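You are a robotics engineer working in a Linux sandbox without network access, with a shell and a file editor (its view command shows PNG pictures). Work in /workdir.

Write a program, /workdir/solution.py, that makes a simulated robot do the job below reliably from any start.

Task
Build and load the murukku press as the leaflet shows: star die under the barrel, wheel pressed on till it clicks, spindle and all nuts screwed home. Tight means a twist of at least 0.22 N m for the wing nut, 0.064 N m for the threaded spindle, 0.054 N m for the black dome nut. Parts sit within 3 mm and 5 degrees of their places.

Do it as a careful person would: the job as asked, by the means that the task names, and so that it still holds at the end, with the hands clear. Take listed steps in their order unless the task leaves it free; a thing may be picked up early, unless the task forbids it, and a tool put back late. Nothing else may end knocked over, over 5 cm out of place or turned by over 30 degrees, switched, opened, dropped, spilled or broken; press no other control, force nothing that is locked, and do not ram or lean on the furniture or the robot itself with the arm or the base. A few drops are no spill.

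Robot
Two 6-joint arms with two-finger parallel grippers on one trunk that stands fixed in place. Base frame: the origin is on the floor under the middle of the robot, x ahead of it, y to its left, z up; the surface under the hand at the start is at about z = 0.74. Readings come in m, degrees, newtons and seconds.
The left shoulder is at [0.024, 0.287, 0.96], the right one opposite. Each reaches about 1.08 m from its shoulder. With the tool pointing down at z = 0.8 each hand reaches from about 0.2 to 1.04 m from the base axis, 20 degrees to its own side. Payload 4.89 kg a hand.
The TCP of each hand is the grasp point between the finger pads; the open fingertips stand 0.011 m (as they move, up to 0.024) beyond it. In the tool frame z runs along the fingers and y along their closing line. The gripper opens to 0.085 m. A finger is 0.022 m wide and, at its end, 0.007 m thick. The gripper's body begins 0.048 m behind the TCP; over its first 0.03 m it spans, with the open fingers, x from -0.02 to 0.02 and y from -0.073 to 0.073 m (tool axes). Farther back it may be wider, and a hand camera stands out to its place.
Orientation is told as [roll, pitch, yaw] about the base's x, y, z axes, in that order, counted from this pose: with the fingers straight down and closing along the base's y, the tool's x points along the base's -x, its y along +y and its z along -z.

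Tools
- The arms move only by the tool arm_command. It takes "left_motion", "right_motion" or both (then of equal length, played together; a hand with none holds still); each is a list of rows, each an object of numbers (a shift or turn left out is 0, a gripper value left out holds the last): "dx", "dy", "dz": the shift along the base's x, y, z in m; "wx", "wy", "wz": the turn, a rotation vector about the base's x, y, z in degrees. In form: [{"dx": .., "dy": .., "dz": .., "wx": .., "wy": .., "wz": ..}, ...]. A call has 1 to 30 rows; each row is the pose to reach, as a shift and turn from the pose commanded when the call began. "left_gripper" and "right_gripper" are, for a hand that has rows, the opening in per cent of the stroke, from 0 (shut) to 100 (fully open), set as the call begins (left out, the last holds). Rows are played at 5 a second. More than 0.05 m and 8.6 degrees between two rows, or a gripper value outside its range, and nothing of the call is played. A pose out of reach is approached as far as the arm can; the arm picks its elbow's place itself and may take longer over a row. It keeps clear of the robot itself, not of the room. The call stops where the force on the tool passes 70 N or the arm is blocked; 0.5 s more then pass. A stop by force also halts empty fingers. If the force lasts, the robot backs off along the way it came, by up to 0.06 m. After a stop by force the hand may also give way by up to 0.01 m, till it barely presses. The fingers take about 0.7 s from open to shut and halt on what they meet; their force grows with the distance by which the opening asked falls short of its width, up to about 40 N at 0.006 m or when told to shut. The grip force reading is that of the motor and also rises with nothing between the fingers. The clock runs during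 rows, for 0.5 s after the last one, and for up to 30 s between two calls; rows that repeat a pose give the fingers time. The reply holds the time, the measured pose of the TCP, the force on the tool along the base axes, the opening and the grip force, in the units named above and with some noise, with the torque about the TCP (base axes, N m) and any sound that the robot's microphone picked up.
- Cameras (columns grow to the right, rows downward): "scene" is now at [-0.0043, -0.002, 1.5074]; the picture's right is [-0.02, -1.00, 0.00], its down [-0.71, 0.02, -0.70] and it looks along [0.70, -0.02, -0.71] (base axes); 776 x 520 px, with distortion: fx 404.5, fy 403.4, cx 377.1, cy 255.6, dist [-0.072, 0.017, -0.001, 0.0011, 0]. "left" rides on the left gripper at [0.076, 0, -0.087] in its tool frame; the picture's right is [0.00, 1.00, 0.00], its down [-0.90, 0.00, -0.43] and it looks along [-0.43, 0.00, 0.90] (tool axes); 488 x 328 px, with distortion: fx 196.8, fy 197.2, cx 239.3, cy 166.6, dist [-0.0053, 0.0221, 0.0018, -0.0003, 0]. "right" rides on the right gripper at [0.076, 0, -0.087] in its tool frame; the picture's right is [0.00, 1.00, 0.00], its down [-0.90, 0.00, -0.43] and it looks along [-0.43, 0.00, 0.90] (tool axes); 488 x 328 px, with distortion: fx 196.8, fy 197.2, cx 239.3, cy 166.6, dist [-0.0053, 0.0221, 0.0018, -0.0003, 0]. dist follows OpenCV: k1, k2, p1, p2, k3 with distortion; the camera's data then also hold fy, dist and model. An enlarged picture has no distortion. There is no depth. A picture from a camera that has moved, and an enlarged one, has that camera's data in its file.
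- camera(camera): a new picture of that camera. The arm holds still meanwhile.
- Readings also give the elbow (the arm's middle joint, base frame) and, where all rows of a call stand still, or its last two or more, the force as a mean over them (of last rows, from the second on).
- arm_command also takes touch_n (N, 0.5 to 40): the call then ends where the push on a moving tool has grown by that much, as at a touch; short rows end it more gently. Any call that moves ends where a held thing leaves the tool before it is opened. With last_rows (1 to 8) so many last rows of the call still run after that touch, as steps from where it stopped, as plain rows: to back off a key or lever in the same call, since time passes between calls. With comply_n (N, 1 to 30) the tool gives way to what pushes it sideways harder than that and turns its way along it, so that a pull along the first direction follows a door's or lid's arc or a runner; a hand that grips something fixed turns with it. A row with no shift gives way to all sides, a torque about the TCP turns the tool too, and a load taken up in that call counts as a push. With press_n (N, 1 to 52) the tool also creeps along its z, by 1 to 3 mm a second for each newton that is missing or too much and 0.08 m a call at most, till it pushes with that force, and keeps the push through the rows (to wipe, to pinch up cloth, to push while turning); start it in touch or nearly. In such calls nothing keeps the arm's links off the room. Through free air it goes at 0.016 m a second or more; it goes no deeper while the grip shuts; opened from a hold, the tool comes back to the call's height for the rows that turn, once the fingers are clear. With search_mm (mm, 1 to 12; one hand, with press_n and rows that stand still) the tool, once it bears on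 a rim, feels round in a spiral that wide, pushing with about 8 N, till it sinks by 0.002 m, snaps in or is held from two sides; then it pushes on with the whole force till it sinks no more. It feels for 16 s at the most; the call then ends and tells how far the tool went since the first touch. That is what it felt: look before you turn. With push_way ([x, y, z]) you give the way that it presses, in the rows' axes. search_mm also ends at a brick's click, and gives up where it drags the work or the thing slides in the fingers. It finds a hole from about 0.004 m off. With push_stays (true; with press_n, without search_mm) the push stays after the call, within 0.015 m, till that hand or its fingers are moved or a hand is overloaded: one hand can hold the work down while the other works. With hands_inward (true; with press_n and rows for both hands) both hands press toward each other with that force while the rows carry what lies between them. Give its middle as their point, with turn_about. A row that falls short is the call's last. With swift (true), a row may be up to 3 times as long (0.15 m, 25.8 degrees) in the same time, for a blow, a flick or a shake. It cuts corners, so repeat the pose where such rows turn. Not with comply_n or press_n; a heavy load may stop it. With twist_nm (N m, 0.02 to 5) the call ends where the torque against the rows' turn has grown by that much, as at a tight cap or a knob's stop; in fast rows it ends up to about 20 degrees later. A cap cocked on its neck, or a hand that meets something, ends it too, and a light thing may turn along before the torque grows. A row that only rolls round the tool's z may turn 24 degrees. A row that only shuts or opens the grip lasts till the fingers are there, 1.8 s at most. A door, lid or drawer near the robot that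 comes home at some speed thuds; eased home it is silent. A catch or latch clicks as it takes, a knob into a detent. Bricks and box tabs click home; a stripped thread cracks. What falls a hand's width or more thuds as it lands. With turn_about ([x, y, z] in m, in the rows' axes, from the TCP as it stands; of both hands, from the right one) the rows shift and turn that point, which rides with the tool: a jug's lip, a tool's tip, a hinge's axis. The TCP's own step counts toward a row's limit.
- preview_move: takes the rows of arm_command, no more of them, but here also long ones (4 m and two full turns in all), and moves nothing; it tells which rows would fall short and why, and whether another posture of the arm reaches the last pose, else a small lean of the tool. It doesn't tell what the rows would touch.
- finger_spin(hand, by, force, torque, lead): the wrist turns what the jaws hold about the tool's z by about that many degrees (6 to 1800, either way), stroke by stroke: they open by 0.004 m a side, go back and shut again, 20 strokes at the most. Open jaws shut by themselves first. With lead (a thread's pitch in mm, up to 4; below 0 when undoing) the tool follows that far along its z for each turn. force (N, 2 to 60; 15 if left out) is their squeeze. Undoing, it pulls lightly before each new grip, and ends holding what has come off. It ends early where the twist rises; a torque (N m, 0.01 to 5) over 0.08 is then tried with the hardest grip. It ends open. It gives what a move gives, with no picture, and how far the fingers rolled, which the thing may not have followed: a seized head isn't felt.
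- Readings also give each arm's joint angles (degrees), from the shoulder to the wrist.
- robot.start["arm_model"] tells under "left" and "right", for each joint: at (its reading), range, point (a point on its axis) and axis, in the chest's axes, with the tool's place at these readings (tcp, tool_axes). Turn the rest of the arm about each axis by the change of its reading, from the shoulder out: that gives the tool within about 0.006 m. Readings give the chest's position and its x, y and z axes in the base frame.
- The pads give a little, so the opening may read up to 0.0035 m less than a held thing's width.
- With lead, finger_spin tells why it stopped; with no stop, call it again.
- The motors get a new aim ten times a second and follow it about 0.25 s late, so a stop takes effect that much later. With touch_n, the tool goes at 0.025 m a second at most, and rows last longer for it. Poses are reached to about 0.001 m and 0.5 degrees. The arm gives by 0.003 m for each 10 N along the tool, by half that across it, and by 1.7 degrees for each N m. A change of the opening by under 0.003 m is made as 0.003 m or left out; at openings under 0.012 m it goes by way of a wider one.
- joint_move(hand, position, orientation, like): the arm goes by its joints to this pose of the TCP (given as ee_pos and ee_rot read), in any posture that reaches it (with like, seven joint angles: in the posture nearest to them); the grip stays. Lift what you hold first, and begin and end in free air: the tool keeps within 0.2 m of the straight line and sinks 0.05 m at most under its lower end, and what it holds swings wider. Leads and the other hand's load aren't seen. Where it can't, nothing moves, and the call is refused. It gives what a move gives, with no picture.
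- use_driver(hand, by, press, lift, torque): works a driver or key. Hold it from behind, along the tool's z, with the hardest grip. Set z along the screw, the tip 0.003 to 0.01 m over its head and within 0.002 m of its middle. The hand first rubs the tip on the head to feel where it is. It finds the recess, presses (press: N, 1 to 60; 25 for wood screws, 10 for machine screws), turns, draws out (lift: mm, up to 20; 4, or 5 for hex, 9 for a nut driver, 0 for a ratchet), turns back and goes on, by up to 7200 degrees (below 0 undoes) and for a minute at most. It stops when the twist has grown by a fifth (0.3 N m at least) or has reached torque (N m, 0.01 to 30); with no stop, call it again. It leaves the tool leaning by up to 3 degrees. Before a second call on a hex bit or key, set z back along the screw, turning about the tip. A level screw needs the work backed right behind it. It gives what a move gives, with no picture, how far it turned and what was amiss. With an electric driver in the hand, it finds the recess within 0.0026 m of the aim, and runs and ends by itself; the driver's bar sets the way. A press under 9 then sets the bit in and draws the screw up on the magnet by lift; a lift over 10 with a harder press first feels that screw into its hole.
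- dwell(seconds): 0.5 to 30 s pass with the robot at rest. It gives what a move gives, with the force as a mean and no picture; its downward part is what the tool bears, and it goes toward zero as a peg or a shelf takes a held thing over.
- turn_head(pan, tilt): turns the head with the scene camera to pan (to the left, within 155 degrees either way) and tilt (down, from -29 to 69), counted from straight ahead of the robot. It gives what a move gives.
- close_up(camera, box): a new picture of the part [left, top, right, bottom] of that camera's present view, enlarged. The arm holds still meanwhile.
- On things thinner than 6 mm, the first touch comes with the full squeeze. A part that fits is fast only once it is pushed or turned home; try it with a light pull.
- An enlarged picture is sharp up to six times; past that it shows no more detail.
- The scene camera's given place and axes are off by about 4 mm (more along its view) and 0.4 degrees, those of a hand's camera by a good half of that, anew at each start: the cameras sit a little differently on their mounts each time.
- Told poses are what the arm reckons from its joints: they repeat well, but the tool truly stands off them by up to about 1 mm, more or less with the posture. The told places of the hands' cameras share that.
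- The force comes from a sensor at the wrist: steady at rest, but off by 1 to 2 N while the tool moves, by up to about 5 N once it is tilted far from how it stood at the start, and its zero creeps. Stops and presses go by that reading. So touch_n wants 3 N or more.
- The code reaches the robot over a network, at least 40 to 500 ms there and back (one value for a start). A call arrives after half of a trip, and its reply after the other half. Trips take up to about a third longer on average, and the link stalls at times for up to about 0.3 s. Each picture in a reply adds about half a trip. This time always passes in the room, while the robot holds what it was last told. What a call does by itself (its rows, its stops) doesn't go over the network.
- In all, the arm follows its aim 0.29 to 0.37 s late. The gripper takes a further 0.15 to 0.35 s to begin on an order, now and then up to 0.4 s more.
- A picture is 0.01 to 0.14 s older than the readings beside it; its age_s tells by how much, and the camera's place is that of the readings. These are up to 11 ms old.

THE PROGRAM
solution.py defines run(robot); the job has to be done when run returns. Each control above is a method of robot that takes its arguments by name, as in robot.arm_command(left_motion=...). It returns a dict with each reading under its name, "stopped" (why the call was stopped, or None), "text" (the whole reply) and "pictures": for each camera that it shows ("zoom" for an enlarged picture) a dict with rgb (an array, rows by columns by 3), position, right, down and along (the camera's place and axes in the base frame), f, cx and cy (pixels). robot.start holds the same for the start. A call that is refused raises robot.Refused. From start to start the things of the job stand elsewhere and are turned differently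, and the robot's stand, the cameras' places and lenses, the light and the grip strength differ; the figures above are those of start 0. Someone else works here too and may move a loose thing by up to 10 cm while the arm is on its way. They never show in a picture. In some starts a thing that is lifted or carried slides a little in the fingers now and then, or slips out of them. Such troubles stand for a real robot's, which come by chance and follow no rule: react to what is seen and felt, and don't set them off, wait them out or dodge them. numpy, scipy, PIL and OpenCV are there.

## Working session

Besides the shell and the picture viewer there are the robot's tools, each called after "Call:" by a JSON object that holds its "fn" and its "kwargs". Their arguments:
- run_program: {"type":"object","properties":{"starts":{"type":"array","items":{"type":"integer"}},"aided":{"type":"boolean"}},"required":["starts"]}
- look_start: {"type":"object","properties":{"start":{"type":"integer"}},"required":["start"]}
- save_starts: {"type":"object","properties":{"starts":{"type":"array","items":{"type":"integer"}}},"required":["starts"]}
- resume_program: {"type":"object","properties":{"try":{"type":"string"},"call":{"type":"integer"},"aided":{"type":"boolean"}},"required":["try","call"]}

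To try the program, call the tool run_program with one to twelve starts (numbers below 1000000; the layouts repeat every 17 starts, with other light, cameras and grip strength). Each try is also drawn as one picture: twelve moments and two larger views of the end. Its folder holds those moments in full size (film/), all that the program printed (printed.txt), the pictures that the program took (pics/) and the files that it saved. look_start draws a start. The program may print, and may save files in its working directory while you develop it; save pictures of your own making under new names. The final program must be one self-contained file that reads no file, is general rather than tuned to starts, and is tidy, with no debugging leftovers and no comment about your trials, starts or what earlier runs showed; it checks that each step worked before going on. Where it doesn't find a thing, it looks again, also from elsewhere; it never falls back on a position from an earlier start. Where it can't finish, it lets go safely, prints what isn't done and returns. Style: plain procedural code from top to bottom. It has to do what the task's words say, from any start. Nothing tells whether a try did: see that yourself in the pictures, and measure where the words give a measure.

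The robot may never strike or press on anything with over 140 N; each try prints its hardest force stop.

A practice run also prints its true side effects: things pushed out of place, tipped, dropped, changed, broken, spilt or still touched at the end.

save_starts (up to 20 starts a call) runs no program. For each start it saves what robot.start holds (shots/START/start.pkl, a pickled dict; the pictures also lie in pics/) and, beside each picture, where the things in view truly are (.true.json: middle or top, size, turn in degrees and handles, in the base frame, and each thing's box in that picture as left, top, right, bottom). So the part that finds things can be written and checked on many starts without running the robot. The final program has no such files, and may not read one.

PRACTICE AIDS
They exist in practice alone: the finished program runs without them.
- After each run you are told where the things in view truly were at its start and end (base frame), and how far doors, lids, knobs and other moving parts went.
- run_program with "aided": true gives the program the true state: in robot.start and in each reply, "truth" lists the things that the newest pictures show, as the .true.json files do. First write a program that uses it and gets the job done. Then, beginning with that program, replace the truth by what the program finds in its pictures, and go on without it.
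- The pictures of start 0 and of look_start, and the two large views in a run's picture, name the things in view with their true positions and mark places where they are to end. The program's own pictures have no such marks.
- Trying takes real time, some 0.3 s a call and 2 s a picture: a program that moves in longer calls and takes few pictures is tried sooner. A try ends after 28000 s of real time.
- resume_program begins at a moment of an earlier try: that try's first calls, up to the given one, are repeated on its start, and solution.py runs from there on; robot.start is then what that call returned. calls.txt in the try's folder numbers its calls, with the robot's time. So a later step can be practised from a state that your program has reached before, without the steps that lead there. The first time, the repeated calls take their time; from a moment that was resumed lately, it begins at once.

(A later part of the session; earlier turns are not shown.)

```bash
cd /workdir && cat src/f_move.py src/c_parts.py; cat runs/056_start69/printed.txt; cat runs/056_start83/printed.txt; sed -n 1,135p runs/056_start69/calls.txt | cut -c1-130
```

```text
# ---------------------------------------------------------------- moving

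class Trouble(Exception):
    """Something didn't go as it should."""


class DeadEnd(Trouble):
    """Trouble that another try won't mend."""


PARKED = {"left": shift(0.42, 0.55, 1.12) @ DOWN, "right": shift(0.42, -0.55, 1.12) @ DOWN}
ROW_KEYS = ("dx", "dy", "dz", "wx", "wy", "wz")
AMPLE, ARM_GIVE, LEEWAY = 20 * MM, 0.3 * MM, 12


def tool_of(cell, hand):
    T = shift(*cell.now[hand + "_ee_pos"])
    T[:3, :3] = Rotation.from_euler("xyz", cell.now[hand + "_ee_rot"], degrees=True).as_matrix()
    return T @ DOWN


def width_of(cell, hand):
    return cell.now[hand + "_width"]


def play(cell, hand, poses, width=None, **options):
    """One call of the arm through these poses; gives the reason for a stop, if there was one."""
    start = cell.aim[hand]
    rows = (np.r_[pose[:3, 3] - start[:3, 3], turn_between(start, pose)] for pose in poses)
    options[hand + "_motion"] = [dict(zip(ROW_KEYS, map(float, row))) for row in rows]
    if width is not None:
        options[hand + "_gripper"] = float(np.interp(width / MM, (0, 20.8, 43.2, 85.3), (0, 25, 50, 100)))
    try:
        cell.now = cell.robot.arm_command(**options)
    except cell.robot.Refused as refusal:
        cell.aim[hand] = tool_of(cell, hand)
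        raise Trouble(f"a move was refused ({refusal})")
    cell.heard += str(cell.now.get("heard") or "")
    if cell.held and "left the tool" in cell.now["text"]:
        cell.held.lost = True
    tool = tool_of(cell, hand)
    short = "out of reach" in cell.now["text"] and np.linalg.norm(tool[:3, 3] - poses[-1][:3, 3]) > 2 * MM
    if cell.now["stopped"] or short or "search_mm" in options:
        cell.aim[hand] = tool
    elif "press_n" in options:
        cell.aim[hand] = moved_to(poses[-1], (*poses[-1][:2, 3], tool[2, 3] - ARM_GIVE * options["press_n"]))
    else:
        cell.aim[hand] = poses[-1]
    return cell.now["stopped"]


def follow(cell, hand, poses, width=None, **options):
    for first in range(0, len(poses), 30):
        stop = play(cell, hand, poses[first:first + 30], None if first else width, **options)
        if stop:
            return stop
    return None


def part_way(A, B, share):
    return shift(*share * (B[:3, 3] - A[:3, 3])) @ turned_about(A, A[:3, 3], share * turn_between(A, B))


def straight(A, B, step, degrees=6):
    """Poses along the straight way from A to B."""
    count = int(max(np.linalg.norm(B[:3, 3] - A[:3, 3]) / step, np.linalg.norm(turn_between(A, B)) / degrees)) + 1
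    return [part_way(A, B, share) for share in np.arange(1, count + 1) / count]


def slide(cell, hand, *goals, step=12 * MM, **options):
    """Moves straight to each of the goals in turn."""
    corners = [cell.aim[hand], *goals]
    return follow(cell, hand, [pose for A, B in zip(corners, goals) for pose in straight(A, B, step) + [B]], **options)


def set_width(cell, hand, width):
    play(cell, hand, [cell.aim[hand]], width)


def obstacles(cell, without=()):
    clouds = [apply(thing.pose, KINDS[thing.name].cloud) for thing in cell.things if not any(
        thing is other for other in without)]
    return cKDTree(np.concatenate([cell.fixed] + clouds), balanced_tree=False, compact_nodes=False)


def clearance(cell, tree, hand, tool, width, load=np.zeros((0, 3))):
    """The room to spare round the arm, its gripper and the points of its load; below 0 it won't do."""
    q = joints_for(hand, tool, LEEWAY)
    if q is None:
        return -1.0
    frames = arm_frames(hand, q)
    elbow, wrist, centre = (T[:3, 3] for T in frames[1:4])
    side = frames[0][:3, 1] * (1 if hand == "right" else -1)
    knee = wrist + WRIST_SIDE * side
    links = [(elbow, wrist), (wrist - 0.02 * side, knee), (knee + 0.2 * (knee - centre), centre),
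             (centre - 0.02 * tool[:3, 2], centre + 0.07 * tool[:3, 2])]
    groups = [(apply(tool, np.concatenate([apply(frame, FINGER_POINTS) for frame in finger_frames(width)])), 1.6 * MM),
              (apply(tool, BODY_POINTS), 9 * MM), (apply(tool, load), 1.6 * MM),
              (np.concatenate([between(a, b, 0.03) for a, b in links]), 60 * MM)]
    room = min(np.min(points[:, 2] - ground(cell, points, margin), initial=1) - margin for points, margin in groups)
    for points, margin in groups:
        if room > 0 and len(points):
            room = min(room, tree.query(points, distance_upper_bound=margin + min(room, AMPLE))[0].min() - margin)
    return min(room, AMPLE)


def leg(hand, A, B):
    """Poses close together from A to B, turning as the joints would, and straight if the arm's reach allows."""
    start, end = joints_for(hand, A, LEEWAY), joints_for(hand, B, LEEWAY)
    count = int(max(np.linalg.norm(B[:3, 3] - A[:3, 3]) / (10 * MM), np.abs(end - start).sum() / 3.4)) + 1
    shares = np.arange(1, count + 1) / count
    swung = [arm_frames(hand, start + share * (end - start))[-1] for share in shares]
    direct = [moved_to(T, A[:3, 3] + share * (B[:3, 3] - A[:3, 3])) for T, share in zip(swung, shares)]
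    return direct if all(joints_for(hand, T) is not None for T in direct[::3]) else swung


def raised(hand, tool, height, front=None):
    """The tool at this height, drawn back to the front line if one is given, and as far as its reach needs."""
    home = unit((sided(hand, shift(*SHOULDER))[:3, 3] - tool[:3, 3]) * (1, 1, 0))
    x, y, _ = tool[:3, 3]
    poses = (moved_to(tool, (min(x, front or x), y, height) + back * home) for back in np.arange(0, 0.2, 0.02))
    return next((pose for pose in poses if joints_for(hand, pose) is not None), tool)


def rows_along(start, legs, pace=1.0):
    """Thins the poses of the legs out to rows, with a pause at each corner."""
    rows = [start]
    for poses in legs:
        for pose, after in zip(poses, poses[1:]):
            if (np.linalg.norm(after[:3, 3] - rows[-1][:3, 3]) > 40 * MM * pace
                    or np.linalg.norm(turn_between(rows[-1], after)) > 7 * pace):
                rows.append(pose)
        rows += [poses[-1]] * 2
    return rows[1:]


def travel(cell, hand, goal, width=None):
    """Takes the hand, with what it holds, to the goal by the shortest way that keeps clear of everything."""
    other = HANDS[hand == "left"]
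    if goal is not PARKED[hand] and np.linalg.norm(tool_of(cell, other)[:3, 3] - PARKED[other][:3, 3]) > 0.02:
        travel(cell, other, PARKED[other])
    start, held = tool_of(cell, hand), cell.held if cell.held and cell.held.hand == hand else None
    if joints_for(hand, start, LEEWAY) is None or joints_for(hand, goal, LEEWAY) is None:
        raise Trouble("a pose is out of reach")
    tree = obstacles(cell, [held.thing] if held else [])
    load = apply(inverse(held.grasp), KINDS[held.thing.name].sparse) if held else np.zeros((0, 3))
    opening = max(width_of(cell, hand), width or 0)
    ends = min(clearance(cell, tree, hand, pose, opening, load) for pose in (start, goal))
    routes = [[start, goal]]
    for rise in (0, 0.03, 0.07, 0.12, 0.18):
        height, front = max(start[2, 3], goal[2, 3]) + rise, cell.base[0, 3] - 0.16
        up, over = (raised(hand, pose, height) for pose in (start, goal))
        before = [raised(hand, pose, height, front) for pose in (start, goal)]
        routes += [[start, up, over, goal], [start, up, *before, over, goal]]
    best = (np.inf, None)
    for route in routes:
        corners = [B for A, B in zip([None] + route, route) if A is None or not np.allclose(A, B, atol=1e-5)]
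        cost = sum(np.linalg.norm(B[:3, 3] - A[:3, 3]) + 0.02 for A, B in zip(corners, corners[1:]))
        legs = [leg(hand, A, B) for A, B in zip(corners, corners[1:])] if cost < best[0] else []
        for pose in itertools.chain(*legs):
            room = clearance(cell, tree, hand, pose, opening, load)
            cost += np.inf if room < min(ends - MM, 0) else 0.1 * (1 - max(room, 0) / AMPLE) ** 2
            if cost >= best[0]:
                break
        best = min(best, (cost, legs), key=lambda pair: pair[0])
    if best[1] is None:
        raise Trouble("there is no clear way for the arm")
    pace = 0.35 if held and KINDS[held.thing.name].give else 1
    stop = follow(cell, hand, rows_along(start, best[1], pace), width) if best[1] else None
    if stop:
        raise Trouble(f"the arm was stopped on its way ({stop})")
    cell.aim[hand] = part_way(cell.aim[hand], tool_of(cell, hand), 0.5)


# ---------------------------------------------------------------- the kit (mm; origin under the base's middle)

SIDES = (1, -1)
STUD_Y, SIDE_RING_Y, PLATE_TOP, DECK_TOP, STUD_TOP = 58, 115.5, 7.9, 52, 160.2
STUDS = [ring(0, 3.8, DECK_TOP, STUD_TOP, y=side * STUD_Y) for side in SIDES]
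BASE = [box(-55.3, 55.3, -150.7, 150.7, 0, PLATE_TOP), box(-36, 36, -72, 72, 41.5, DECK_TOP),
        box(-36, 36, 54, 72, PLATE_TOP, 41.5), box(-36, 36, -72, -54, PLATE_TOP, 41.5),
        box(50.4, 56.4, -39.5, 39.5, PLATE_TOP, 18.8), ring(29.65, 33, DECK_TOP, 55.7),
        marks([(0, 0, 20.6, DECK_TOP)]),
        *[ring(29, 32.8, PLATE_TOP, 11, y=side * SIDE_RING_Y) for side in SIDES],
        *STUDS]

BOARD_LOW, BOARD_HIGH, BOARD_THICKNESS = MM * np.array([-230, -430]), MM * np.array([110, 430]), 12 * MM
AREA_LOW, AREA_HIGH = MM * np.array([-250, -540]), MM * np.array([260, 540])
TABLE_HEIGHT = 0.74
HOLDERS = [ring(6.5, 14.3, 0, 28.3, 53.7, -365),
           *[ring(0, 3, 0, 8, x, y) for x, y in ((-100, -200), (-100, -275), (-176, -270))],
           *[ring(0, radius, 0, top, x, y) for x, radius, top in ((-20, 6, 10), (-20, 3.3, 15), (60, 3, 20))
             for y in (-210, -265)],
           *[box(-60, -20, y - 4, y + 4, 0, 10) for y in (255, 335)]]
LEAFLET, LEAFLET_ROOM = [box(0, 1, -214, 214, 0, 306)], [box(-10, 10, -250, 250, -15, 325)]

DIE = [ring(25.7, 27.95, 1.3, 12), ring(0, 26.65, 0, 3), marks([(0, 0, 25, 3)])]
WING = [(7.5, 2.6), (15.9, 7.1), (18.25, 16.6), (17.1, 18.9), (12.8, 19.7), (10.6, 18.9), (7, 12)]
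PAN_RIM = np.c_[rounded(49.7, 51.6, 9), np.full(16, 12.6)]


def kind(shape, colour, grips, count=1, spin=0, rests=(0, 90, 180), homes=(), fill=0.9, ridged=False, give=0, clear=0.45,
         either_way=False):
    """A kind of part, standing on its origin as it does in the press.

    A grip is (point between the pads, width, how far the fingertips reach past it, closing directions).
    spin is the turn after which the part looks the same (0: round), rests are the tilts it can lie at,
    and homes the places of its holders on the board. fill is the share of its outline that shows its colour,
    clear the share of its edges that a picture must confirm, and give how far (mm) a soft part is squeezed."""
    cloud, sparse = (np.r_[points, points[points[:, 2] < points[:, 2].min() + 1e-6] * (0.95, 0.95, 0)]
                     for points in (surface(shape, 2 * MM), surface(shape, 4 * MM)))
    hull = ConvexHull(np.concatenate([loop for solid in shape for loop in solid.get("loops", ())]
                                     + [cloud[cloud[:, 2] == 0]]))
    return SimpleNamespace(shape=shape, colour=colour, grips=grips, count=count, spin=spin, rests=rests, homes=homes,
                           lying=next((tilt for tilt in rests if 80 < tilt < 120), None),
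                           fill=fill, ridged=ridged, clear=clear, either_way=either_way, give=give * MM,
                           cloud=cloud, faces=hull.equations, sparse=np.r_[sparse, hull.points[hull.vertices]],
                           middle=(cloud.min(0) + cloud.max(0)) / 2, radius=np.ptp(cloud, axis=0).max() / 2)


ALL_ROUND = range(0, 360, 15)
DIE_GRIPS = [((0, 0, 9), 56, 4, ALL_ROUND), ((0, 0, 4.5), 56, 3, ALL_ROUND)]
KINDS = {
    "catch pan": kind([marks(lines=list(zip(PAN_RIM, np.roll(PAN_RIM, 1, 0)))), box(-58, -50.2, -16, 16, 9.6, 30),
                       unseen(prism(rounded(49, 51, 9), 0, 12))], "steel",
                      [((-54, 0, 23), 8, 7.5, (90, 270))], spin=360, rests=(0,)),
    "steel die": kind(DIE, "steel", DIE_GRIPS, count=2, rests=(0, 180)),
    "star die": kind(DIE, "brass", DIE_GRIPS, rests=(0, 180), fill=0.7),
    "barrel": kind([ring(22.2, 24.55, 1.2, 62), ring(21.45, 23.35, 0, 61.4)], "brass",
                   [((0, 0, z), 49, 10, ALL_ROUND) for z in (50, 36, 20)], rests=(0, 90), fill=0.6),
    "dough": kind(smooth([ring(0, 17.4, 0, 2.8, top=19.5), ring(0, 19.5, 2.8, 33.2),
                          ring(0, 19.5, 33.2, 36, top=17.4)]), "dough", [((0, 0, 26), 39, 7, ALL_ROUND)],
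                  rests=(0, 90), fill=0.75, give=2.7, clear=0.35, either_way=True),
    "piston": kind([ring(0, 21.2, 1.5, 10), ring(0, 9, 10, 36)], "steel", [((0, 0, 31), 18, 4.5, ALL_ROUND)],
                   rests=(0, 115, 180)),
    "sleeve": kind([ring(4.5, 7.95, 0.8, 84)], "steel", [((0, 0, z), 16, 9, ALL_ROUND) for z in (72, 52)], count=2,
                   rests=(0, 90), homes=[(60, -210, 0), (60, -265, 0)], fill=0.25, either_way=True),
    "bridge": kind([box(-15, 15, -72.8, 72.8, 0, 12), ring(6.1, 13.5, 12, 22),
                    marks([(0, side * STUD_Y, 4.3, 12) for side in SIDES])], "green",
                   [((0, 0, 7), 30, 5, (90, 270)), ((0, 0, 18), 27, 4, ALL_ROUND)], spin=180,
                   homes=[(-40, 295, 10)]),
    "washer": kind([ring(4.8, 9.95, 0.4, 2.4)], "steel", [((0, 0, 1.2), 20, -2, ALL_ROUND)], count=2, rests=(0,),
                   homes=[(-20, -210, 10), (-20, -265, 10)], either_way=True),
    "wing nut": kind([ring(4.4, 8.3, 0, 12), *[prism(WING, -1.7, 1.7, turn(Z, a) @ turn(X, 90), False)
                                               for a in (0, 180)]], "brass",
                     [((0, 0, 6), 16.5, 3.5, (0, 180)), ((0, 0, 15.5), 36.5, 4.5, (90, 270))], count=2, spin=180,
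                     fill=0.55),
    "spindle": kind([ring(0, 4.3, 1.2, 59), ring(0, 12.4, 59, 71.5), ring(0, 4.2, 71.5, 89), ring(0, 2.5, 89, 97),
                     unseen(ring(0, 5, 1.2, 59))], "steel", [((0, 0, 65.3), 25.5, 5, ALL_ROUND)],
                    rests=(69, 76, 83, 90, 97, 104), fill=0.75, ridged=True, clear=0.3),
    "wheel": kind([ring(30.8, 38.9, 1.3, 8), ring(5.1, 11, 1.3, 18),
                   *[box(10, 32, -4.1, 4.1, 2.4, 7, turn(Z, a)) for a in (0, 120, 240)]], "red",
                  [((0, 0, 13.5), 22, 3.5, ALL_ROUND), ((0, 0, 4.5), 77.8, 4, ALL_ROUND)], spin=120, rests=(0, 165),
                  fill=0.55),
    "dome nut": kind([ring(0, 10.9, 0.6, 12.6), ring(0, 10.9, 12.6, 17.1, top=7), marks([(0, 0, 4.5, 0.6)])], "black",
                     [((0, 0, z), 22, bite, ALL_ROUND) for z, bite in ((7.5, 4.5), (9.5, 3.5), (4, 3.5))], fill=0.45),
}


# ---------------------------------------------------------------- the gripper (mm, tool frame)

STROKE = 85.3 * MM
CAMERA = shift(0.0755, 0, -0.0874) @ turn(Y, -25.48) @ turn(Z, 90)
PAD_EDGES = [marks(lines=[line for s in SIDES for line in (
    ((11, s * 43.85, -26.4), (11, s * 43.85, 5)), ((11, s * 48.94, -26.4), (11, s * 48.94, 5)),
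    ((11, s * 43.85, -26.4), (11, s * 48.94, -26.4)), ((-11, s * 42.48, -20.4), (-11, s * 42.48, 5)),
    ((-5, s * 42.48, 11), (5, s * 42.48, 11)), ((10.04, s * 43.85, 8.85), (10.04, s * 48.94, 8.85)))])]
FINGER = [prism(rounded(11, 18.75, 5.5) - (0, 18.75), -6.4, 0, turn(X, 90)), box(-8, 8, 0, 12.5, -45, -6.5),
          box(-14, 14, -2, 33, -62, -44)]
BODY = [box(-20, 20, -76, 76, -95, -48), ring(0, 38, -170, -95), box(-56, -32, -15, 15, -125, -82),
        box(62, 98, -15, 15, -118, -81), box(35, 70, -15, 15, -128, -100)]
FINGER_POINTS = np.r_[surface(FINGER[:2], 3.5 * MM), surface(FINGER[2:], 7 * MM)]
BODY_POINTS = surface(BODY, 12 * MM)


def fingertip(width):
    """How far the fingertips stand beyond the TCP at this opening."""
    return MM * (np.sqrt(57.15 ** 2 - (width / MM / 2 - 4.9) ** 2) - 31.9)


def finger_frames(width):
    return [turn(Z, a) @ shift(0, width / 2, fingertip(width)) for a in (0, 180)]


Trouble: the grip on the dough is too slack.
Trouble: the dough isn't where it was.
Trouble: the catch pan has slid in the fingers.
Trouble: the catch pan was stopped on its way in.
Trouble: the fingers met something on their way to the star die.
Trouble: the dough isn't seen to sit right.
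Trouble: the dough isn't to be found.
Stopped because the dough isn't to be found. Not fitted: dough, piston, sleeve, sleeve, bridge, washer, washer, wing nut, wing nut, spindle, wheel, dome nut.
Trouble: the arm was stopped on its way (stopped in row 5 (right hand): the held thing left the tool; the commanded pose is now the measured one).
Trouble: the arm was stopped on its way (stopped in row 5 (right hand): the held thing left the tool; the commanded pose is now the measured one).
Trouble: the sleeve isn't seen to sit right.
Trouble: the sleeve isn't seen to sit right.
Trouble: there is no way to take the sleeve.
Trouble: there is no way to take the sleeve.
Trouble: there is no way to take the sleeve.
Stopped because there is no way to take the sleeve. Not fitted: sleeve, bridge, washer, washer, wing nut, wing nut, spindle, wheel, dome nut.
1 0.1 s close_up
2 0.4 s close_up
3 4.5 s arm_command
4 4.7 s close_up
5 4.9 s close_up
6 8.0 s arm_command
7 8.2 s camera
8 8.5 s close_up
9 9.9 s camera
10 10.2 s close_up
11 14.0 s arm_command
12 14.1 s close_up
13 14.4 s close_up
14 17.0 s arm_command
15 17.2 s close_up
16 17.5 s close_up
17 21.5 s arm_command
18 24.8 s arm_command
19 25.0 s close_up
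20 25.2 s close_up
21 27.9 s arm_command
22 28.0 s close_up
23 28.3 s close_up
24 31.6 s arm_command
25 31.8 s close_up
26 33.8 s arm_command
27 34.0 s close_up
28 38.8 s arm_command
29 39.0 s close_up
30 41.2 s arm_command
31 41.4 s close_up
32 46.5 s arm_command
33 51.6 s arm_command
34 51.8 s close_up
35 54.2 s arm_command
36 54.4 s close_up
37 59.5 s arm_command
38 59.6 s close_up
39 61.8 s arm_command
40 62.0 s close_up
41 97.0 s arm_command
42 97.2 s close_up
43 99.0 s arm_command
44 99.2 s close_up
45 106.1 s arm_command
46 106.3 s close_up
47 108.1 s arm_command
48 108.3 s close_up
49 116.1 s arm_command
50 121.2 s arm_command
51 121.4 s close_up
52 124.8 s arm_command
53 126.3 s arm_command
54 127.5 s dwell
55 128.7 s dwell
56 129.8 s dwell
57 131.0 s dwell
58 132.2 s dwell
59 133.4 s dwell
60 134.6 s dwell
61 136.0 s arm_command
62 137.9 s arm_command
63 143.1 s arm_command
64 146.4 s arm_command
65 146.6 s close_up
66 148.4 s arm_command
67 148.6 s close_up
68 155.6 s arm_command
69 155.7 s close_up
70 157.6 s arm_command
71 157.7 s close_up
72 175.8 s arm_command
73 175.9 s close_up
74 177.7 s arm_command
75 177.9 s close_up
76 186.1 s arm_command
77 186.2 s close_up
78 189.7 s arm_command
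79 191.3 s arm_command
80 191.5 s close_up
81 193.7 s arm_command
82 198.5 s arm_command
83 198.7 s close_up
84 203.4 s arm_command
85 206.3 s arm_command
86 208.0 s arm_command
87 209.9 s arm_command
88 212.0 s arm_command
89 212.2 s close_up
90 214.0 s arm_command
91 214.2 s close_up
92 219.0 s arm_command
93 219.2 s close_up
94 222.6 s arm_command
95 224.2 s arm_command
96 224.4 s close_up
97 226.6 s arm_command
98 231.6 s arm_command
99 231.8 s close_up
100 234.1 s arm_command
101 235.8 s arm_command
102 240.4 s arm_command
103 245.4 s arm_command
104 248.3 s arm_command
105 249.8 s arm_command
106 251.7 s arm_command
107 253.8 s arm_command
108 254.0 s close_up
109 255.8 s arm_command
110 256.0 s close_up
111 260.9 s arm_command
112 261.0 s close_up
113 264.5 s arm_command
114 266.1 s arm_command
115 266.3 s close_up
116 268.5 s arm_command
117 273.1 s arm_command
118 273.2 s close_up
119 279.1 s arm_command
120 280.9 s arm_command
121 282.3 s arm_command
122 284.2 s arm_command
123 285.8 s arm_command
124 287.5 s arm_command
125 289.8 s arm_command
126 292.3 s arm_command
127 298.0 s arm_command
128 298.2 s close_up
129 300.6 s arm_command
130 300.8 s close_up
131 304.1 s arm_command
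132 304.2 s close_up
133 306.2 s arm_command
134 306.4 s close_up
135 328.6 s arm_command
```

```bash
cd /workdir && python3 dev/pk.py 056_start69 42 51 65 69 71 73 77 80 83 89 99 108 110 118 128 130; cat dev/pk.py
```

```text
import sys
exec(open('/workdir/dev/pairs.py').read().split('def pairs')[0])
sys.path.insert(0,'/workdir/dev'); from mont import mont
run=sys.argv[1]; ns=list(map(int,sys.argv[2:]))
mont([pic(run,n)['rgb'] for n in ns],ns,cols=4,size=(440,295))
```

View /workdir/v/m.png

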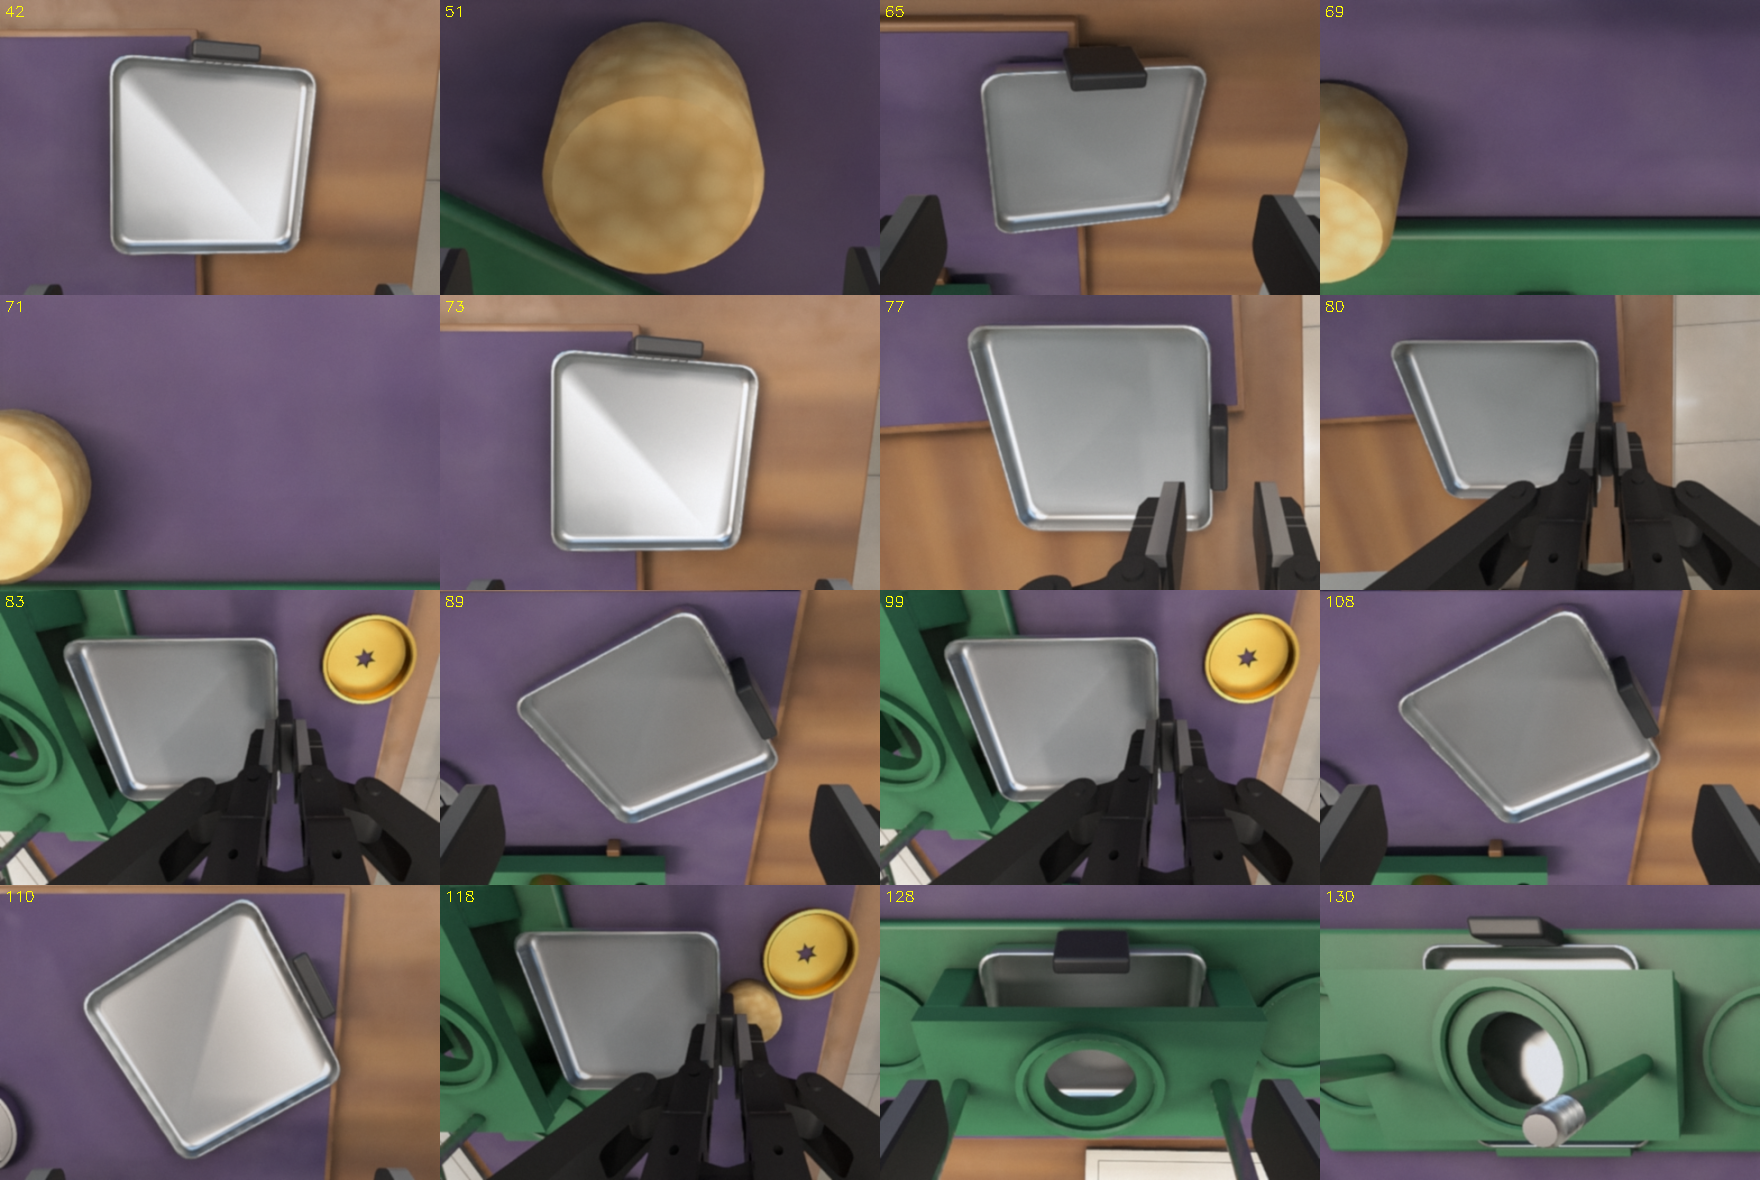

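```bash
cd /workdir && grep -n close_up runs/056_start83/calls.txt | awk '{printf "%s ", $1}' | sed 's/[0-9]*://g' | tail -c 600; echo; tail -n 130 runs/056_start83/calls.txt | awk '{printf "%s:%s:%s  ", $1,$2,substr($4,1,3)}'; ls runs/056_start83; cat dev/pairs.py | head -30
```

```text
130 133 136 143 145 147 149 151 154 157 163 165 167 169 171 181 185 198 200 202 204 206 209 212 219 221 224 226 229 232 235 242 244 247 249 251 254 261 262 264 265 268 269 271 272 274 276 279 282 289 291 294 297 304 305 307 308 311 312 314 315 317 319 321 324 330 332 334 336 339 340 342 343 346 347 349 350 352 354 357 359 362 364 366 368 370 372 374 377 380 388 390 392 394 396 398 401 402 404 405 408 409 411 412 414 416 419 421 424 426 428 430 432 434 437 438 440 441 444 445 447 448 450 452 455 457 460 462 464 466 468 470 473 474 476 477 480 481 483 484 486 488 491 493 496 498 500 502 504 506 
379:843.7:arm  380:843.8:clo  381:846.5:arm  382:848.4:arm  383:851.4:arm  384:860.1:arm  385:861.8:arm  386:863.4:arm  387:865.6:arm  388:865.7:clo  389:867.4:arm  390:867.5:clo  391:868.8:arm  392:868.8:clo  393:870.6:arm  394:870.6:clo  395:882.4:arm  396:882.5:clo  397:884.2:arm  398:884.3:clo  399:900.9:arm  400:902.8:arm  401:902.9:clo  402:903.0:clo  403:905.3:arm  404:905.4:clo  405:905.5:clo  406:908.6:arm  407:911.4:arm  408:911.4:clo  409:911.5:clo  410:914.1:arm  411:914.1:clo  412:914.3:clo  413:930.4:arm  414:930.5:clo  415:932.4:arm  416:932.5:clo  417:946.5:arm  418:950.6:arm  419:950.7:clo  420:952.7:arm  421:952.7:clo  422:958.0:arm  423:962.7:arm  424:962.8:clo  425:964.5:arm  426:964.6:clo  427:967.0:arm  428:967.1:clo  429:969.5:arm  430:969.6:clo  431:983.8:arm  432:983.9:clo  433:985.5:arm  434:985.5:clo  435:1020.0:arm  436:1021.9:arm  437:1022.0:clo  438:1022.1:clo  439:1024.4:arm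  440:1024.5:clo  441:1024.6:clo  442:1027.8:arm  443:1030.5:arm  444:1030.5:clo  445:1030.7:clo  446:1033.2:arm  447:1033.2:clo  448:1033.4:clo  449:1048.9:arm  450:1049.0:clo  451:1050.9:arm  452:1051.0:clo  453:1065.8:arm  454:1069.9:arm  455:1070.0:clo  456:1071.9:arm  457:1072.0:clo  458:1077.2:arm  459:1081.9:arm  460:1082.0:clo  461:1083.7:arm  462:1083.8:clo  463:1086.2:arm  464:1086.2:clo  465:1088.8:arm  466:1088.9:clo  467:1101.4:arm  468:1101.5:clo  469:1103.0:arm  470:1103.1:clo  471:1137.6:arm  472:1139.5:arm  473:1139.5:clo  474:1139.7:clo  475:1142.2:arm  476:1142.3:clo  477:1142.4:clo  478:1145.5:arm  479:1148.2:arm  480:1148.3:clo  481:1148.4:clo  482:1150.9:arm  483:1151.0:clo  484:1151.1:clo  485:1168.7:arm  486:1168.7:clo  487:1170.5:arm  488:1170.5:clo  489:1184.8:arm  490:1189.0:arm  491:1189.0:clo  492:1191.1:arm  493:1191.2:clo  494:1196.3:arm  495:1201.1:arm  496:1201.2:clo  497:1202.9:arm  498:1203.0:clo  499:1205.3:arm  500:1205.3:clo  501:1207.7:arm  502:1207.8:clo  503:1219.7:arm  504:1219.8:clo  505:1221.3:arm  506:1221.4:clo  507:1252.5:arm  508:1257.0:arm  calls.txt
film
film.png
pics
printed.txt
solution.py
exec(open('/workdir/dev/lib.py').read())
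import re,os
from PIL import Image
def pic(run,n):
    calls=[int(l.split()[0]) for l in open(f'runs/{run}/calls.txt') if 'close_up' in l]; files=sorted(glob.glob(f'runs/{run}/pics/*_zoom.png'),key=lambda f:int(os.path.basename(f).split('_')[0]))
    f=files[calls.index(n)-len(calls)]
    j=json.load(open(f[:-3]+'json')); j['rgb']=np.array(Image.open(f).convert('RGB')); return j
def pairs(run,off=0):
    st=sorted(glob.glob(f'runs/{run}/state_*.pkl'))[0]; c=SimpleNamespace(**pickle.load(open(st,'rb'))); last=None; hand='left'; w=0
    for l in open(f'runs/{run}/log.txt'):
        m=re.search(r'> arm ([lr]) .* w ([\d.]+)',l)
        if m: hand={'l':'left','r':'right'}[m[1]]; w=float(m[2])*MM
        m=re.match(r'\[(\d+)\|.*locate in_fingers (.*?) \[(.*?)\] tilt (\S+) dir (\S+) yaw (\S+)',l)
        if m:
            n=int(m[1])+off; name=m[2].replace('die','steel die') if m[2]=='die' else m[2]
            p=np.array(m[3].split(),float); tilt,d,yaw=map(float,m.groups()[3:6])
            z=(turn(Z,d)@turn(Y,tilt))[:3,2]; h=turn(Z,yaw)[:3,0]; side=np.cross(Z,h); x=unit(np.cross(side,z)); x*=np.sign(x@h)
            T=shift(*p*MM); T[:3,:3]=np.c_[x,np.cross(z,x),z]
            v=make_view(pic(run,n),c.lens[hand]); tool=v['eye']@inverse(CAMERA@c.lens[hand]); v['blocks']=gripper_blocks(tool,w)
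            prev=last; last=(name,v,c.base@T,tool,n)
        if ' slid ' in l and prev and prev[0]==last[0]: yield prev,last,l
def offset(before,after,shape,pose,point):
    scale=max(0.3*MM/pixel_size(before,point),1)
    mask=cv2.dilate(covered(before,[(shape,pose)]),disc(before,point,2*MM))>cv2.dilate(covered(before,before['blocks']),disc(before,point,3*MM))
    k=after['f']/before['f']; M=np.c_[np.eye(2)*k,after['centre']-k*before['centre']]
    after=after|{'tone':cv2.warpAffine(after['tone'],M,before['rgb'].shape[1::-1],flags=cv2.WARP_INVERSE_MAP|cv2.INTER_LINEAR,borderMode=cv2.BORDER_REPLICATE)}
    a,b=edge_field(before,scale),edge_field(after,scale)
    a*=cv2.resize(mask.astype(np.float32),a.shape[1::-1])[...,None]
    R=15; s=cv2.matchTemplate(np.pad(b,((R,R),(R,R),(0,0))),a,cv2.TM_CCORR)/np.sum(a*a)
    i=np.unravel_index(s.argmax(),s.shape)
```

```bash
cd /workdir && python3 dev/pk.py 056_start83 317 319 321 324 330 332 334 370 372 374 377 380 388 390 414 416; sed -n 315,392p runs/056_start83/calls.txt | awk '{printf "%s:%s:%s  ", $1,$2,substr($4,1,3)}'
```

```text
315:683.3:clo  316:701.5:arm  317:701.5:clo  318:703.1:arm  319:703.2:clo  320:710.5:arm  321:710.6:clo  322:713.8:arm  323:715.2:arm  324:715.3:clo  325:717.2:arm  326:718.7:arm  327:720.2:arm  328:721.9:arm  329:723.8:arm  330:723.9:clo  331:725.6:arm  332:725.7:clo  333:727.0:arm  334:727.0:clo  335:728.6:arm  336:728.6:clo  337:743.2:arm  338:745.1:arm  339:745.2:clo  340:745.3:clo  341:747.6:arm  342:747.7:clo  343:747.8:clo  344:751.0:arm  345:753.7:arm  346:753.7:clo  347:753.9:clo  348:756.4:arm  349:756.5:clo  350:756.6:clo  351:771.7:arm  352:771.7:clo  353:773.6:arm  354:773.7:clo  355:788.8:arm  356:793.1:arm  357:793.2:clo  358:795.1:arm  359:795.2:clo  360:800.4:arm  361:805.2:arm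  362:805.2:clo  363:807.2:arm  364:807.3:clo  365:809.6:arm  366:809.7:clo  367:811.2:arm  368:811.3:clo  369:824.6:arm  370:824.7:clo  371:826.5:arm  372:826.5:clo  373:834.5:arm  374:834.6:clo  375:837.7:arm  376:839.2:arm  377:839.2:clo  378:841.1:arm  379:843.7:arm  380:843.8:clo  381:846.5:arm  382:848.4:arm  383:851.4:arm  384:860.1:arm  385:861.8:arm  386:863.4:arm  387:865.6:arm  388:865.7:clo  389:867.4:arm  390:867.5:clo  391:868.8:arm  392:868.8:clo  
```

View /workdir/v/m.png

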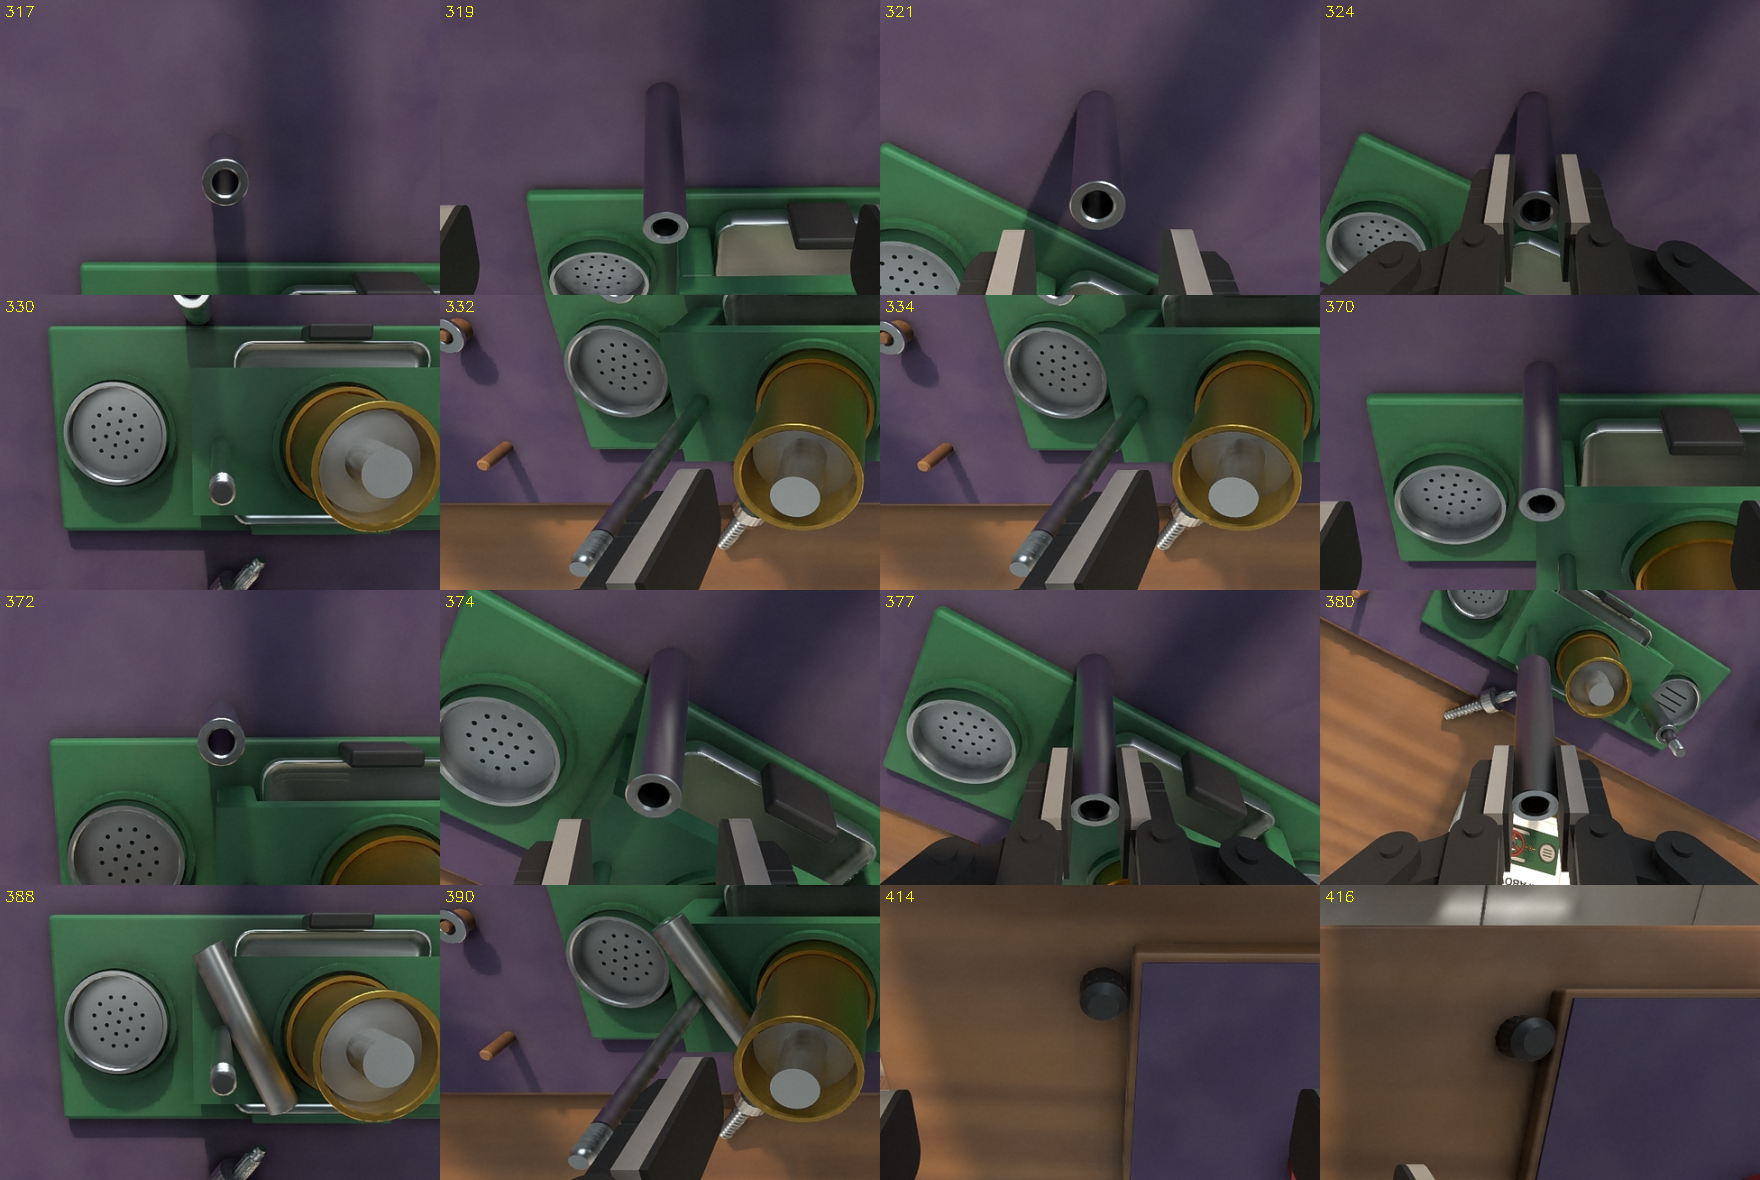

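```bash
cd /workdir && for f in runs/*/log.txt; do awk -v f=$f '/plan /{cur=$0} /seated\? sleeve/{print f, n, substr($0,1,120); n=0} /seated\?/{n=0} /search_mm/{n++}' $f; done | awk '{print $2}' | sort | uniq -c; grep -h -B14 "seated? sleeve" runs/044_start25/log.txt | cut -c1-220 | head -40
```

```text
     70 0
[222|507s] ===== sleeve
[227|519s]  locate inspect sleeve [  61.  -210.2   -1.9] tilt 0.2 dir -172 yaw 0 share 0.57 moved 2.2mm 0.3deg 1.7s
[227|519s]  locate inspect sleeve [  60.6 -210.    -1.4] tilt 0.1 dir -60 yaw 0 share 0.56 moved 1.2mm 0.0deg 0.2s
[227|519s] plan right 0.41 [  60.7 -210.1   87.3] tilt 179.9 dir 120 yaw -150 -> [  0.   58.  140.2] tilt 180.0 dir 108 yaw -150
[229|527s]  locate pick sleeve [  59.2 -210.3   -0.8] tilt 0.1 dir -69 yaw 0 share 0.65 moved 1.4mm 0.0deg 0.1s
[230|527s]    > arm r 12 {'touch_n': 5} [  59.8 -210.4   87.7] [ 0.1 -0.1 30. ] F [-0.8 -0.1  0. ] T [-0.02 -0.11 -0.01] w 29.6 0.0 
[231|530s]    > arm r 1 {'gripper': 0.0} [  59.8 -210.4   87.7] [ 0.1 -0.1 30. ] F [-0.6 -0.1  0.3] T [-0.03 -0.1   0.  ] w 16.0 28.5 
[235|537s] slid 0.0 0.86 0.86
[235|537s] base off [ 0.09 -0.14 -0.06]
[236|537s]    > arm r 7 {'touch_n': 12} [ -0.2  57.7 255.1] [-0.1 -0.2 30. ] F [-0.3  0.1 -0.6] T [-0.06 -0.06  0.01] w 16.0 28.4 
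[237|540s]    > arm r 6 {'touch_n': 4} [  0.4  57.9 240.7] [-0.1 -0.2 30. ] F [-0.5 -0.5 -0.5] T [ 0.02 -0.08  0.  ] w 16.0 28.6 
[238|542s]    > arm r 26 {'touch_n': 8} [  0.3  57.9 142.2] [-0.1 -0.2 30. ] F [-0.8  0.  -0.6] T [-0.01 -0.08  0.  ] w 16.0 28.6 
[239|548s]    > arm r 1 {'gripper': 27.455} [  0.3  57.9 142.2] [-0.1 -0.2 30. ] F [-0.6  0.   0.3] T [-0.02 -0.07  0.01] w 23.0 0.1 
[245|562s]  locate seated sleeve [ 0.8 58.  51. ] tilt 0.2 dir 77 yaw -0 share 0.66 moved 1.3mm 0.2deg 0.1s
[245|562s] seated? sleeve share 0.66 colour 0.45 brass 0.00 [ 0.84  0.17 -1.03] 0.3
[245|562s] ===== sleeve
[250|573s]  locate inspect sleeve [  60.1 -264.8   -0.6] tilt 0.3 dir -161 yaw -0 share 0.56 moved 0.3mm 0.4deg 1.4s
[250|573s]  locate inspect sleeve [  59.9 -264.9   -1.2] tilt 0.1 dir -60 yaw -0 share 0.55 moved 0.9mm 0.0deg 0.1s
[250|573s] plan right 0.41 [  59.9 -265.    87.4] tilt 179.9 dir 120 yaw -150 -> [  0.  -58.  140.2] tilt 180.0 dir 108 yaw -150
[252|579s]  locate pick sleeve [  58.9 -265.2   -0.8] tilt 0.1 dir -71 yaw -0 share 0.67 moved 1.0mm 0.0deg 0.1s
[253|579s]    > arm r 12 {'touch_n': 5} [  59.4 -265.    87.5] [ 0.2  0.  30. ] F [-0.8  0.2  0. ] T [-0.07 -0.11  0.01] w 30.4 0.0 
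[254|583s]    > arm r 1 {'gripper': 0.0} [  59.4 -265.    87.6] [ 0.2  0.  30. ] F [-0.5  0.4  0.1] T [-0.06 -0.05  0.01] w 16.0 28.5 
[258|589s] slid 0.0 0.82 0.82
[258|589s] base off [-0.46 -0.08 -0.25]
[259|589s]    > arm r 7 {'touch_n': 12} [ -0.6 -58.  254.6] [ 0.  -0.1 29.9] F [-0.3  0.  -0.5] T [-0.03 -0.03  0.  ] w 16.0 28.7 
[260|592s]    > arm r 6 {'touch_n': 4} [ -0.4 -58.1 240.5] [ 0.  -0.1 29.9] F [-0.7  0.4 -0.5] T [-0.11 -0.08 -0.02] w 16.0 29.0 
[261|594s]    > arm r 26 {'touch_n': 8} [ -0.2 -58.1 141.9] [ 0.  -0.1 29.9] F [-1.   0.  -0.8] T [-0.03 -0.14  0.  ] w 16.0 29.1 
[262|600s]    > arm r 1 {'gripper': 27.455} [ -0.2 -58.2 141.9] [ 0.  -0.1 29.9] F [-1.   0.1  0.1] T [-0.03 -0.12  0.  ] w 23.0 0.0 
[267|608s]  locate seated sleeve [  0.6 -58.4  51.3] tilt 0.0 dir 178 yaw -0 share 0.62 moved 1.0mm 0.0deg 0.1s
[267|608s] seated? sleeve share 0.62 colour 0.52 brass 0.00 [ 0.54 -0.37 -0.7 ] 0.1
```

```bash
cd /workdir && grep -l search_mm runs/*/log.txt | wc -l; for f in runs/0[2-5]*/log.txt; do awk -v f=$f '/===== /{cur=$3" "$4} /search_mm/{print f, cur, substr($0,1,170)}' $f; done | awk '{print $2,$3}' | sort | uniq -c; for f in runs/0[2-5]*/log.txt; do awk -v f=$f '/===== /{cur=$3} cur=="sleeve" && /touch_n.: 8/{print f, substr($0,1,200)}' $f; done | awk '{ $1=$1; print }' | grep -v " 14[12]\.[0-9]\]" | head -20
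```

```text
25
      1 [466|925s] >
      1 [469|916s] >
      1 [472|917s] >
      1 [531|1206s] >
      1 [626|1276s] >
      1 bridge [251|590s]
      1 bridge [256|570s]
      1 bridge [269|554s]
      1 bridge [275|694s]
      1 bridge [277|622s]
      1 bridge [281|664s]
      1 bridge [284|644s]
      1 bridge [290|659s]
      1 bridge [292|810s]
      1 bridge [324|763s]
      1 bridge [345|888s]
      1 bridge [351|766s]
      1 bridge [354|886s]
      1 bridge [369|946s]
      1 bridge [392|1004s]
      1 bridge [403|995s]
      1 bridge [407|1102s]
      1 bridge [415|1063s]
      1 bridge [417|1070s]
      1 bridge [626|1572s]
      1 washer [304|711s]
      1 washer [348|814s]
      1 wheel [588|1387s]
      1 wheel [614|1410s]
      3 wing nut
runs/027_start7/log.txt [236|485s] > arm r 26 {'touch_n': 8} [ -4.5 54.5 140.5] [ 0. -19.9 45.2] F [-1. 0.1 -1.1] T [-0.04 -0.12 -0.05] w 15.5 43.9
runs/027_start7/log.txt [257|526s] > arm r 26 {'touch_n': 8} [ -1.9 -58.1 143.1] [-0.1 -4.8 15.1] F [-1.4 3. 0.1] T [ 0.01 -0.1 -0.03] w 15.2 43.3
runs/029_start39/log.txt [206|438s] > arm r 26 {'touch_n': 8} [ -3.3 56.5 140.9] [ 0. -15.1 29.7] F [ 0. 0.6 -0.6] T [-0.11 0.07 0.02] w 16.0 33.5
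runs/029_start39/log.txt [229|495s] > arm r 26 {'touch_n': 8} [ -0.6 -58.1 143.2] [-0.1 -0.2 30.1] F [-0.3 0.6 -0.9] T [-0.01 0.01 0.03] w 16.0 33.7
runs/032_start8/log.txt [273|679s] > arm r 26 {'touch_n': 8} [ 0.2 -58. 142. ] [-0.2 -0.1 30.2] F [-0.9 0. -1.7] T [ 0.01 -0.09 0.04] w 16.0 34.1
runs/033_start27/log.txt [237|515s] > arm l 26 {'touch_n': 8} [ 0.7 57.7 143. ] [ 0.1 0.2 29.9] F [-0.2 0.4 -0.5] T [-0.06 0. 0.03] w 15.9 34.6
runs/043_start17/log.txt [291|715s] > arm r 26 {'touch_n': 8} [ -2.3 58. 140.6] [ 0. -10. 0.3] F [ 0. 0.1 -0.2] T [-0.01 0.08 0. ] w 16.0 33.0
runs/043_start21/log.txt [280|667s] > arm r 26 {'touch_n': 8} [ -4. 54.4 141. ] [ -0.2 -20.3 45.2] F [-0.2 -1.1 -1.3] T [ 0.18 -0.01 0.07] w 15.6 31.7
runs/043_start30/log.txt [234|520s] > arm r 26 {'touch_n': 8} [ -3.7 55.9 141. ] [ -0.1 -14.9 29.9] F [-0.5 0. -0.3] T [-0.01 -0.05 0. ] w 16.0 35.1
runs/044_start52/log.txt [250|574s] > arm r 26 {'touch_n': 8} [ -7. 56.4 141. ] [ 0. -25.1 15.2] F [-0.6 -0.5 -1.8] T [ 0.07 -0.15 0.03] w 15.2 34.1
runs/049_start58/log.txt [274|585s] > arm r 26 {'touch_n': 8} [ -1.6 -58.1 143.3] [-0.1 -4.9 15.2] F [-3.8 2. -0.2] T [-0.14 -0.05 -0.02] w 15.2 31.7
runs/049_start60/log.txt [229|569s] > arm r 26 {'touch_n': 8} [ 0.4 57.7 143.1] [ 0. -0.1 29.6] F [ 0.1 -0.2 -0.3] T [0.04 0.01 0.03] w 15.9 32.5
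runs/049_start65/log.txt [236|550s] > arm r 26 {'touch_n': 8} [ 0.3 57.9 143. ] [-0.3 0.1 30.3] F [-1.3 0.8 -0.3] T [-0.13 -0.13 0.02] w 15.9 43.4
runs/049_start67/log.txt [246|505s] > arm r 26 {'touch_n': 8} [ -2.3 -57.8 140.7] [ -0.3 -10. 0.1] F [ 0.2 -1. -0.4] T [0.16 0.05 0.06] w 16.1 29.7
```

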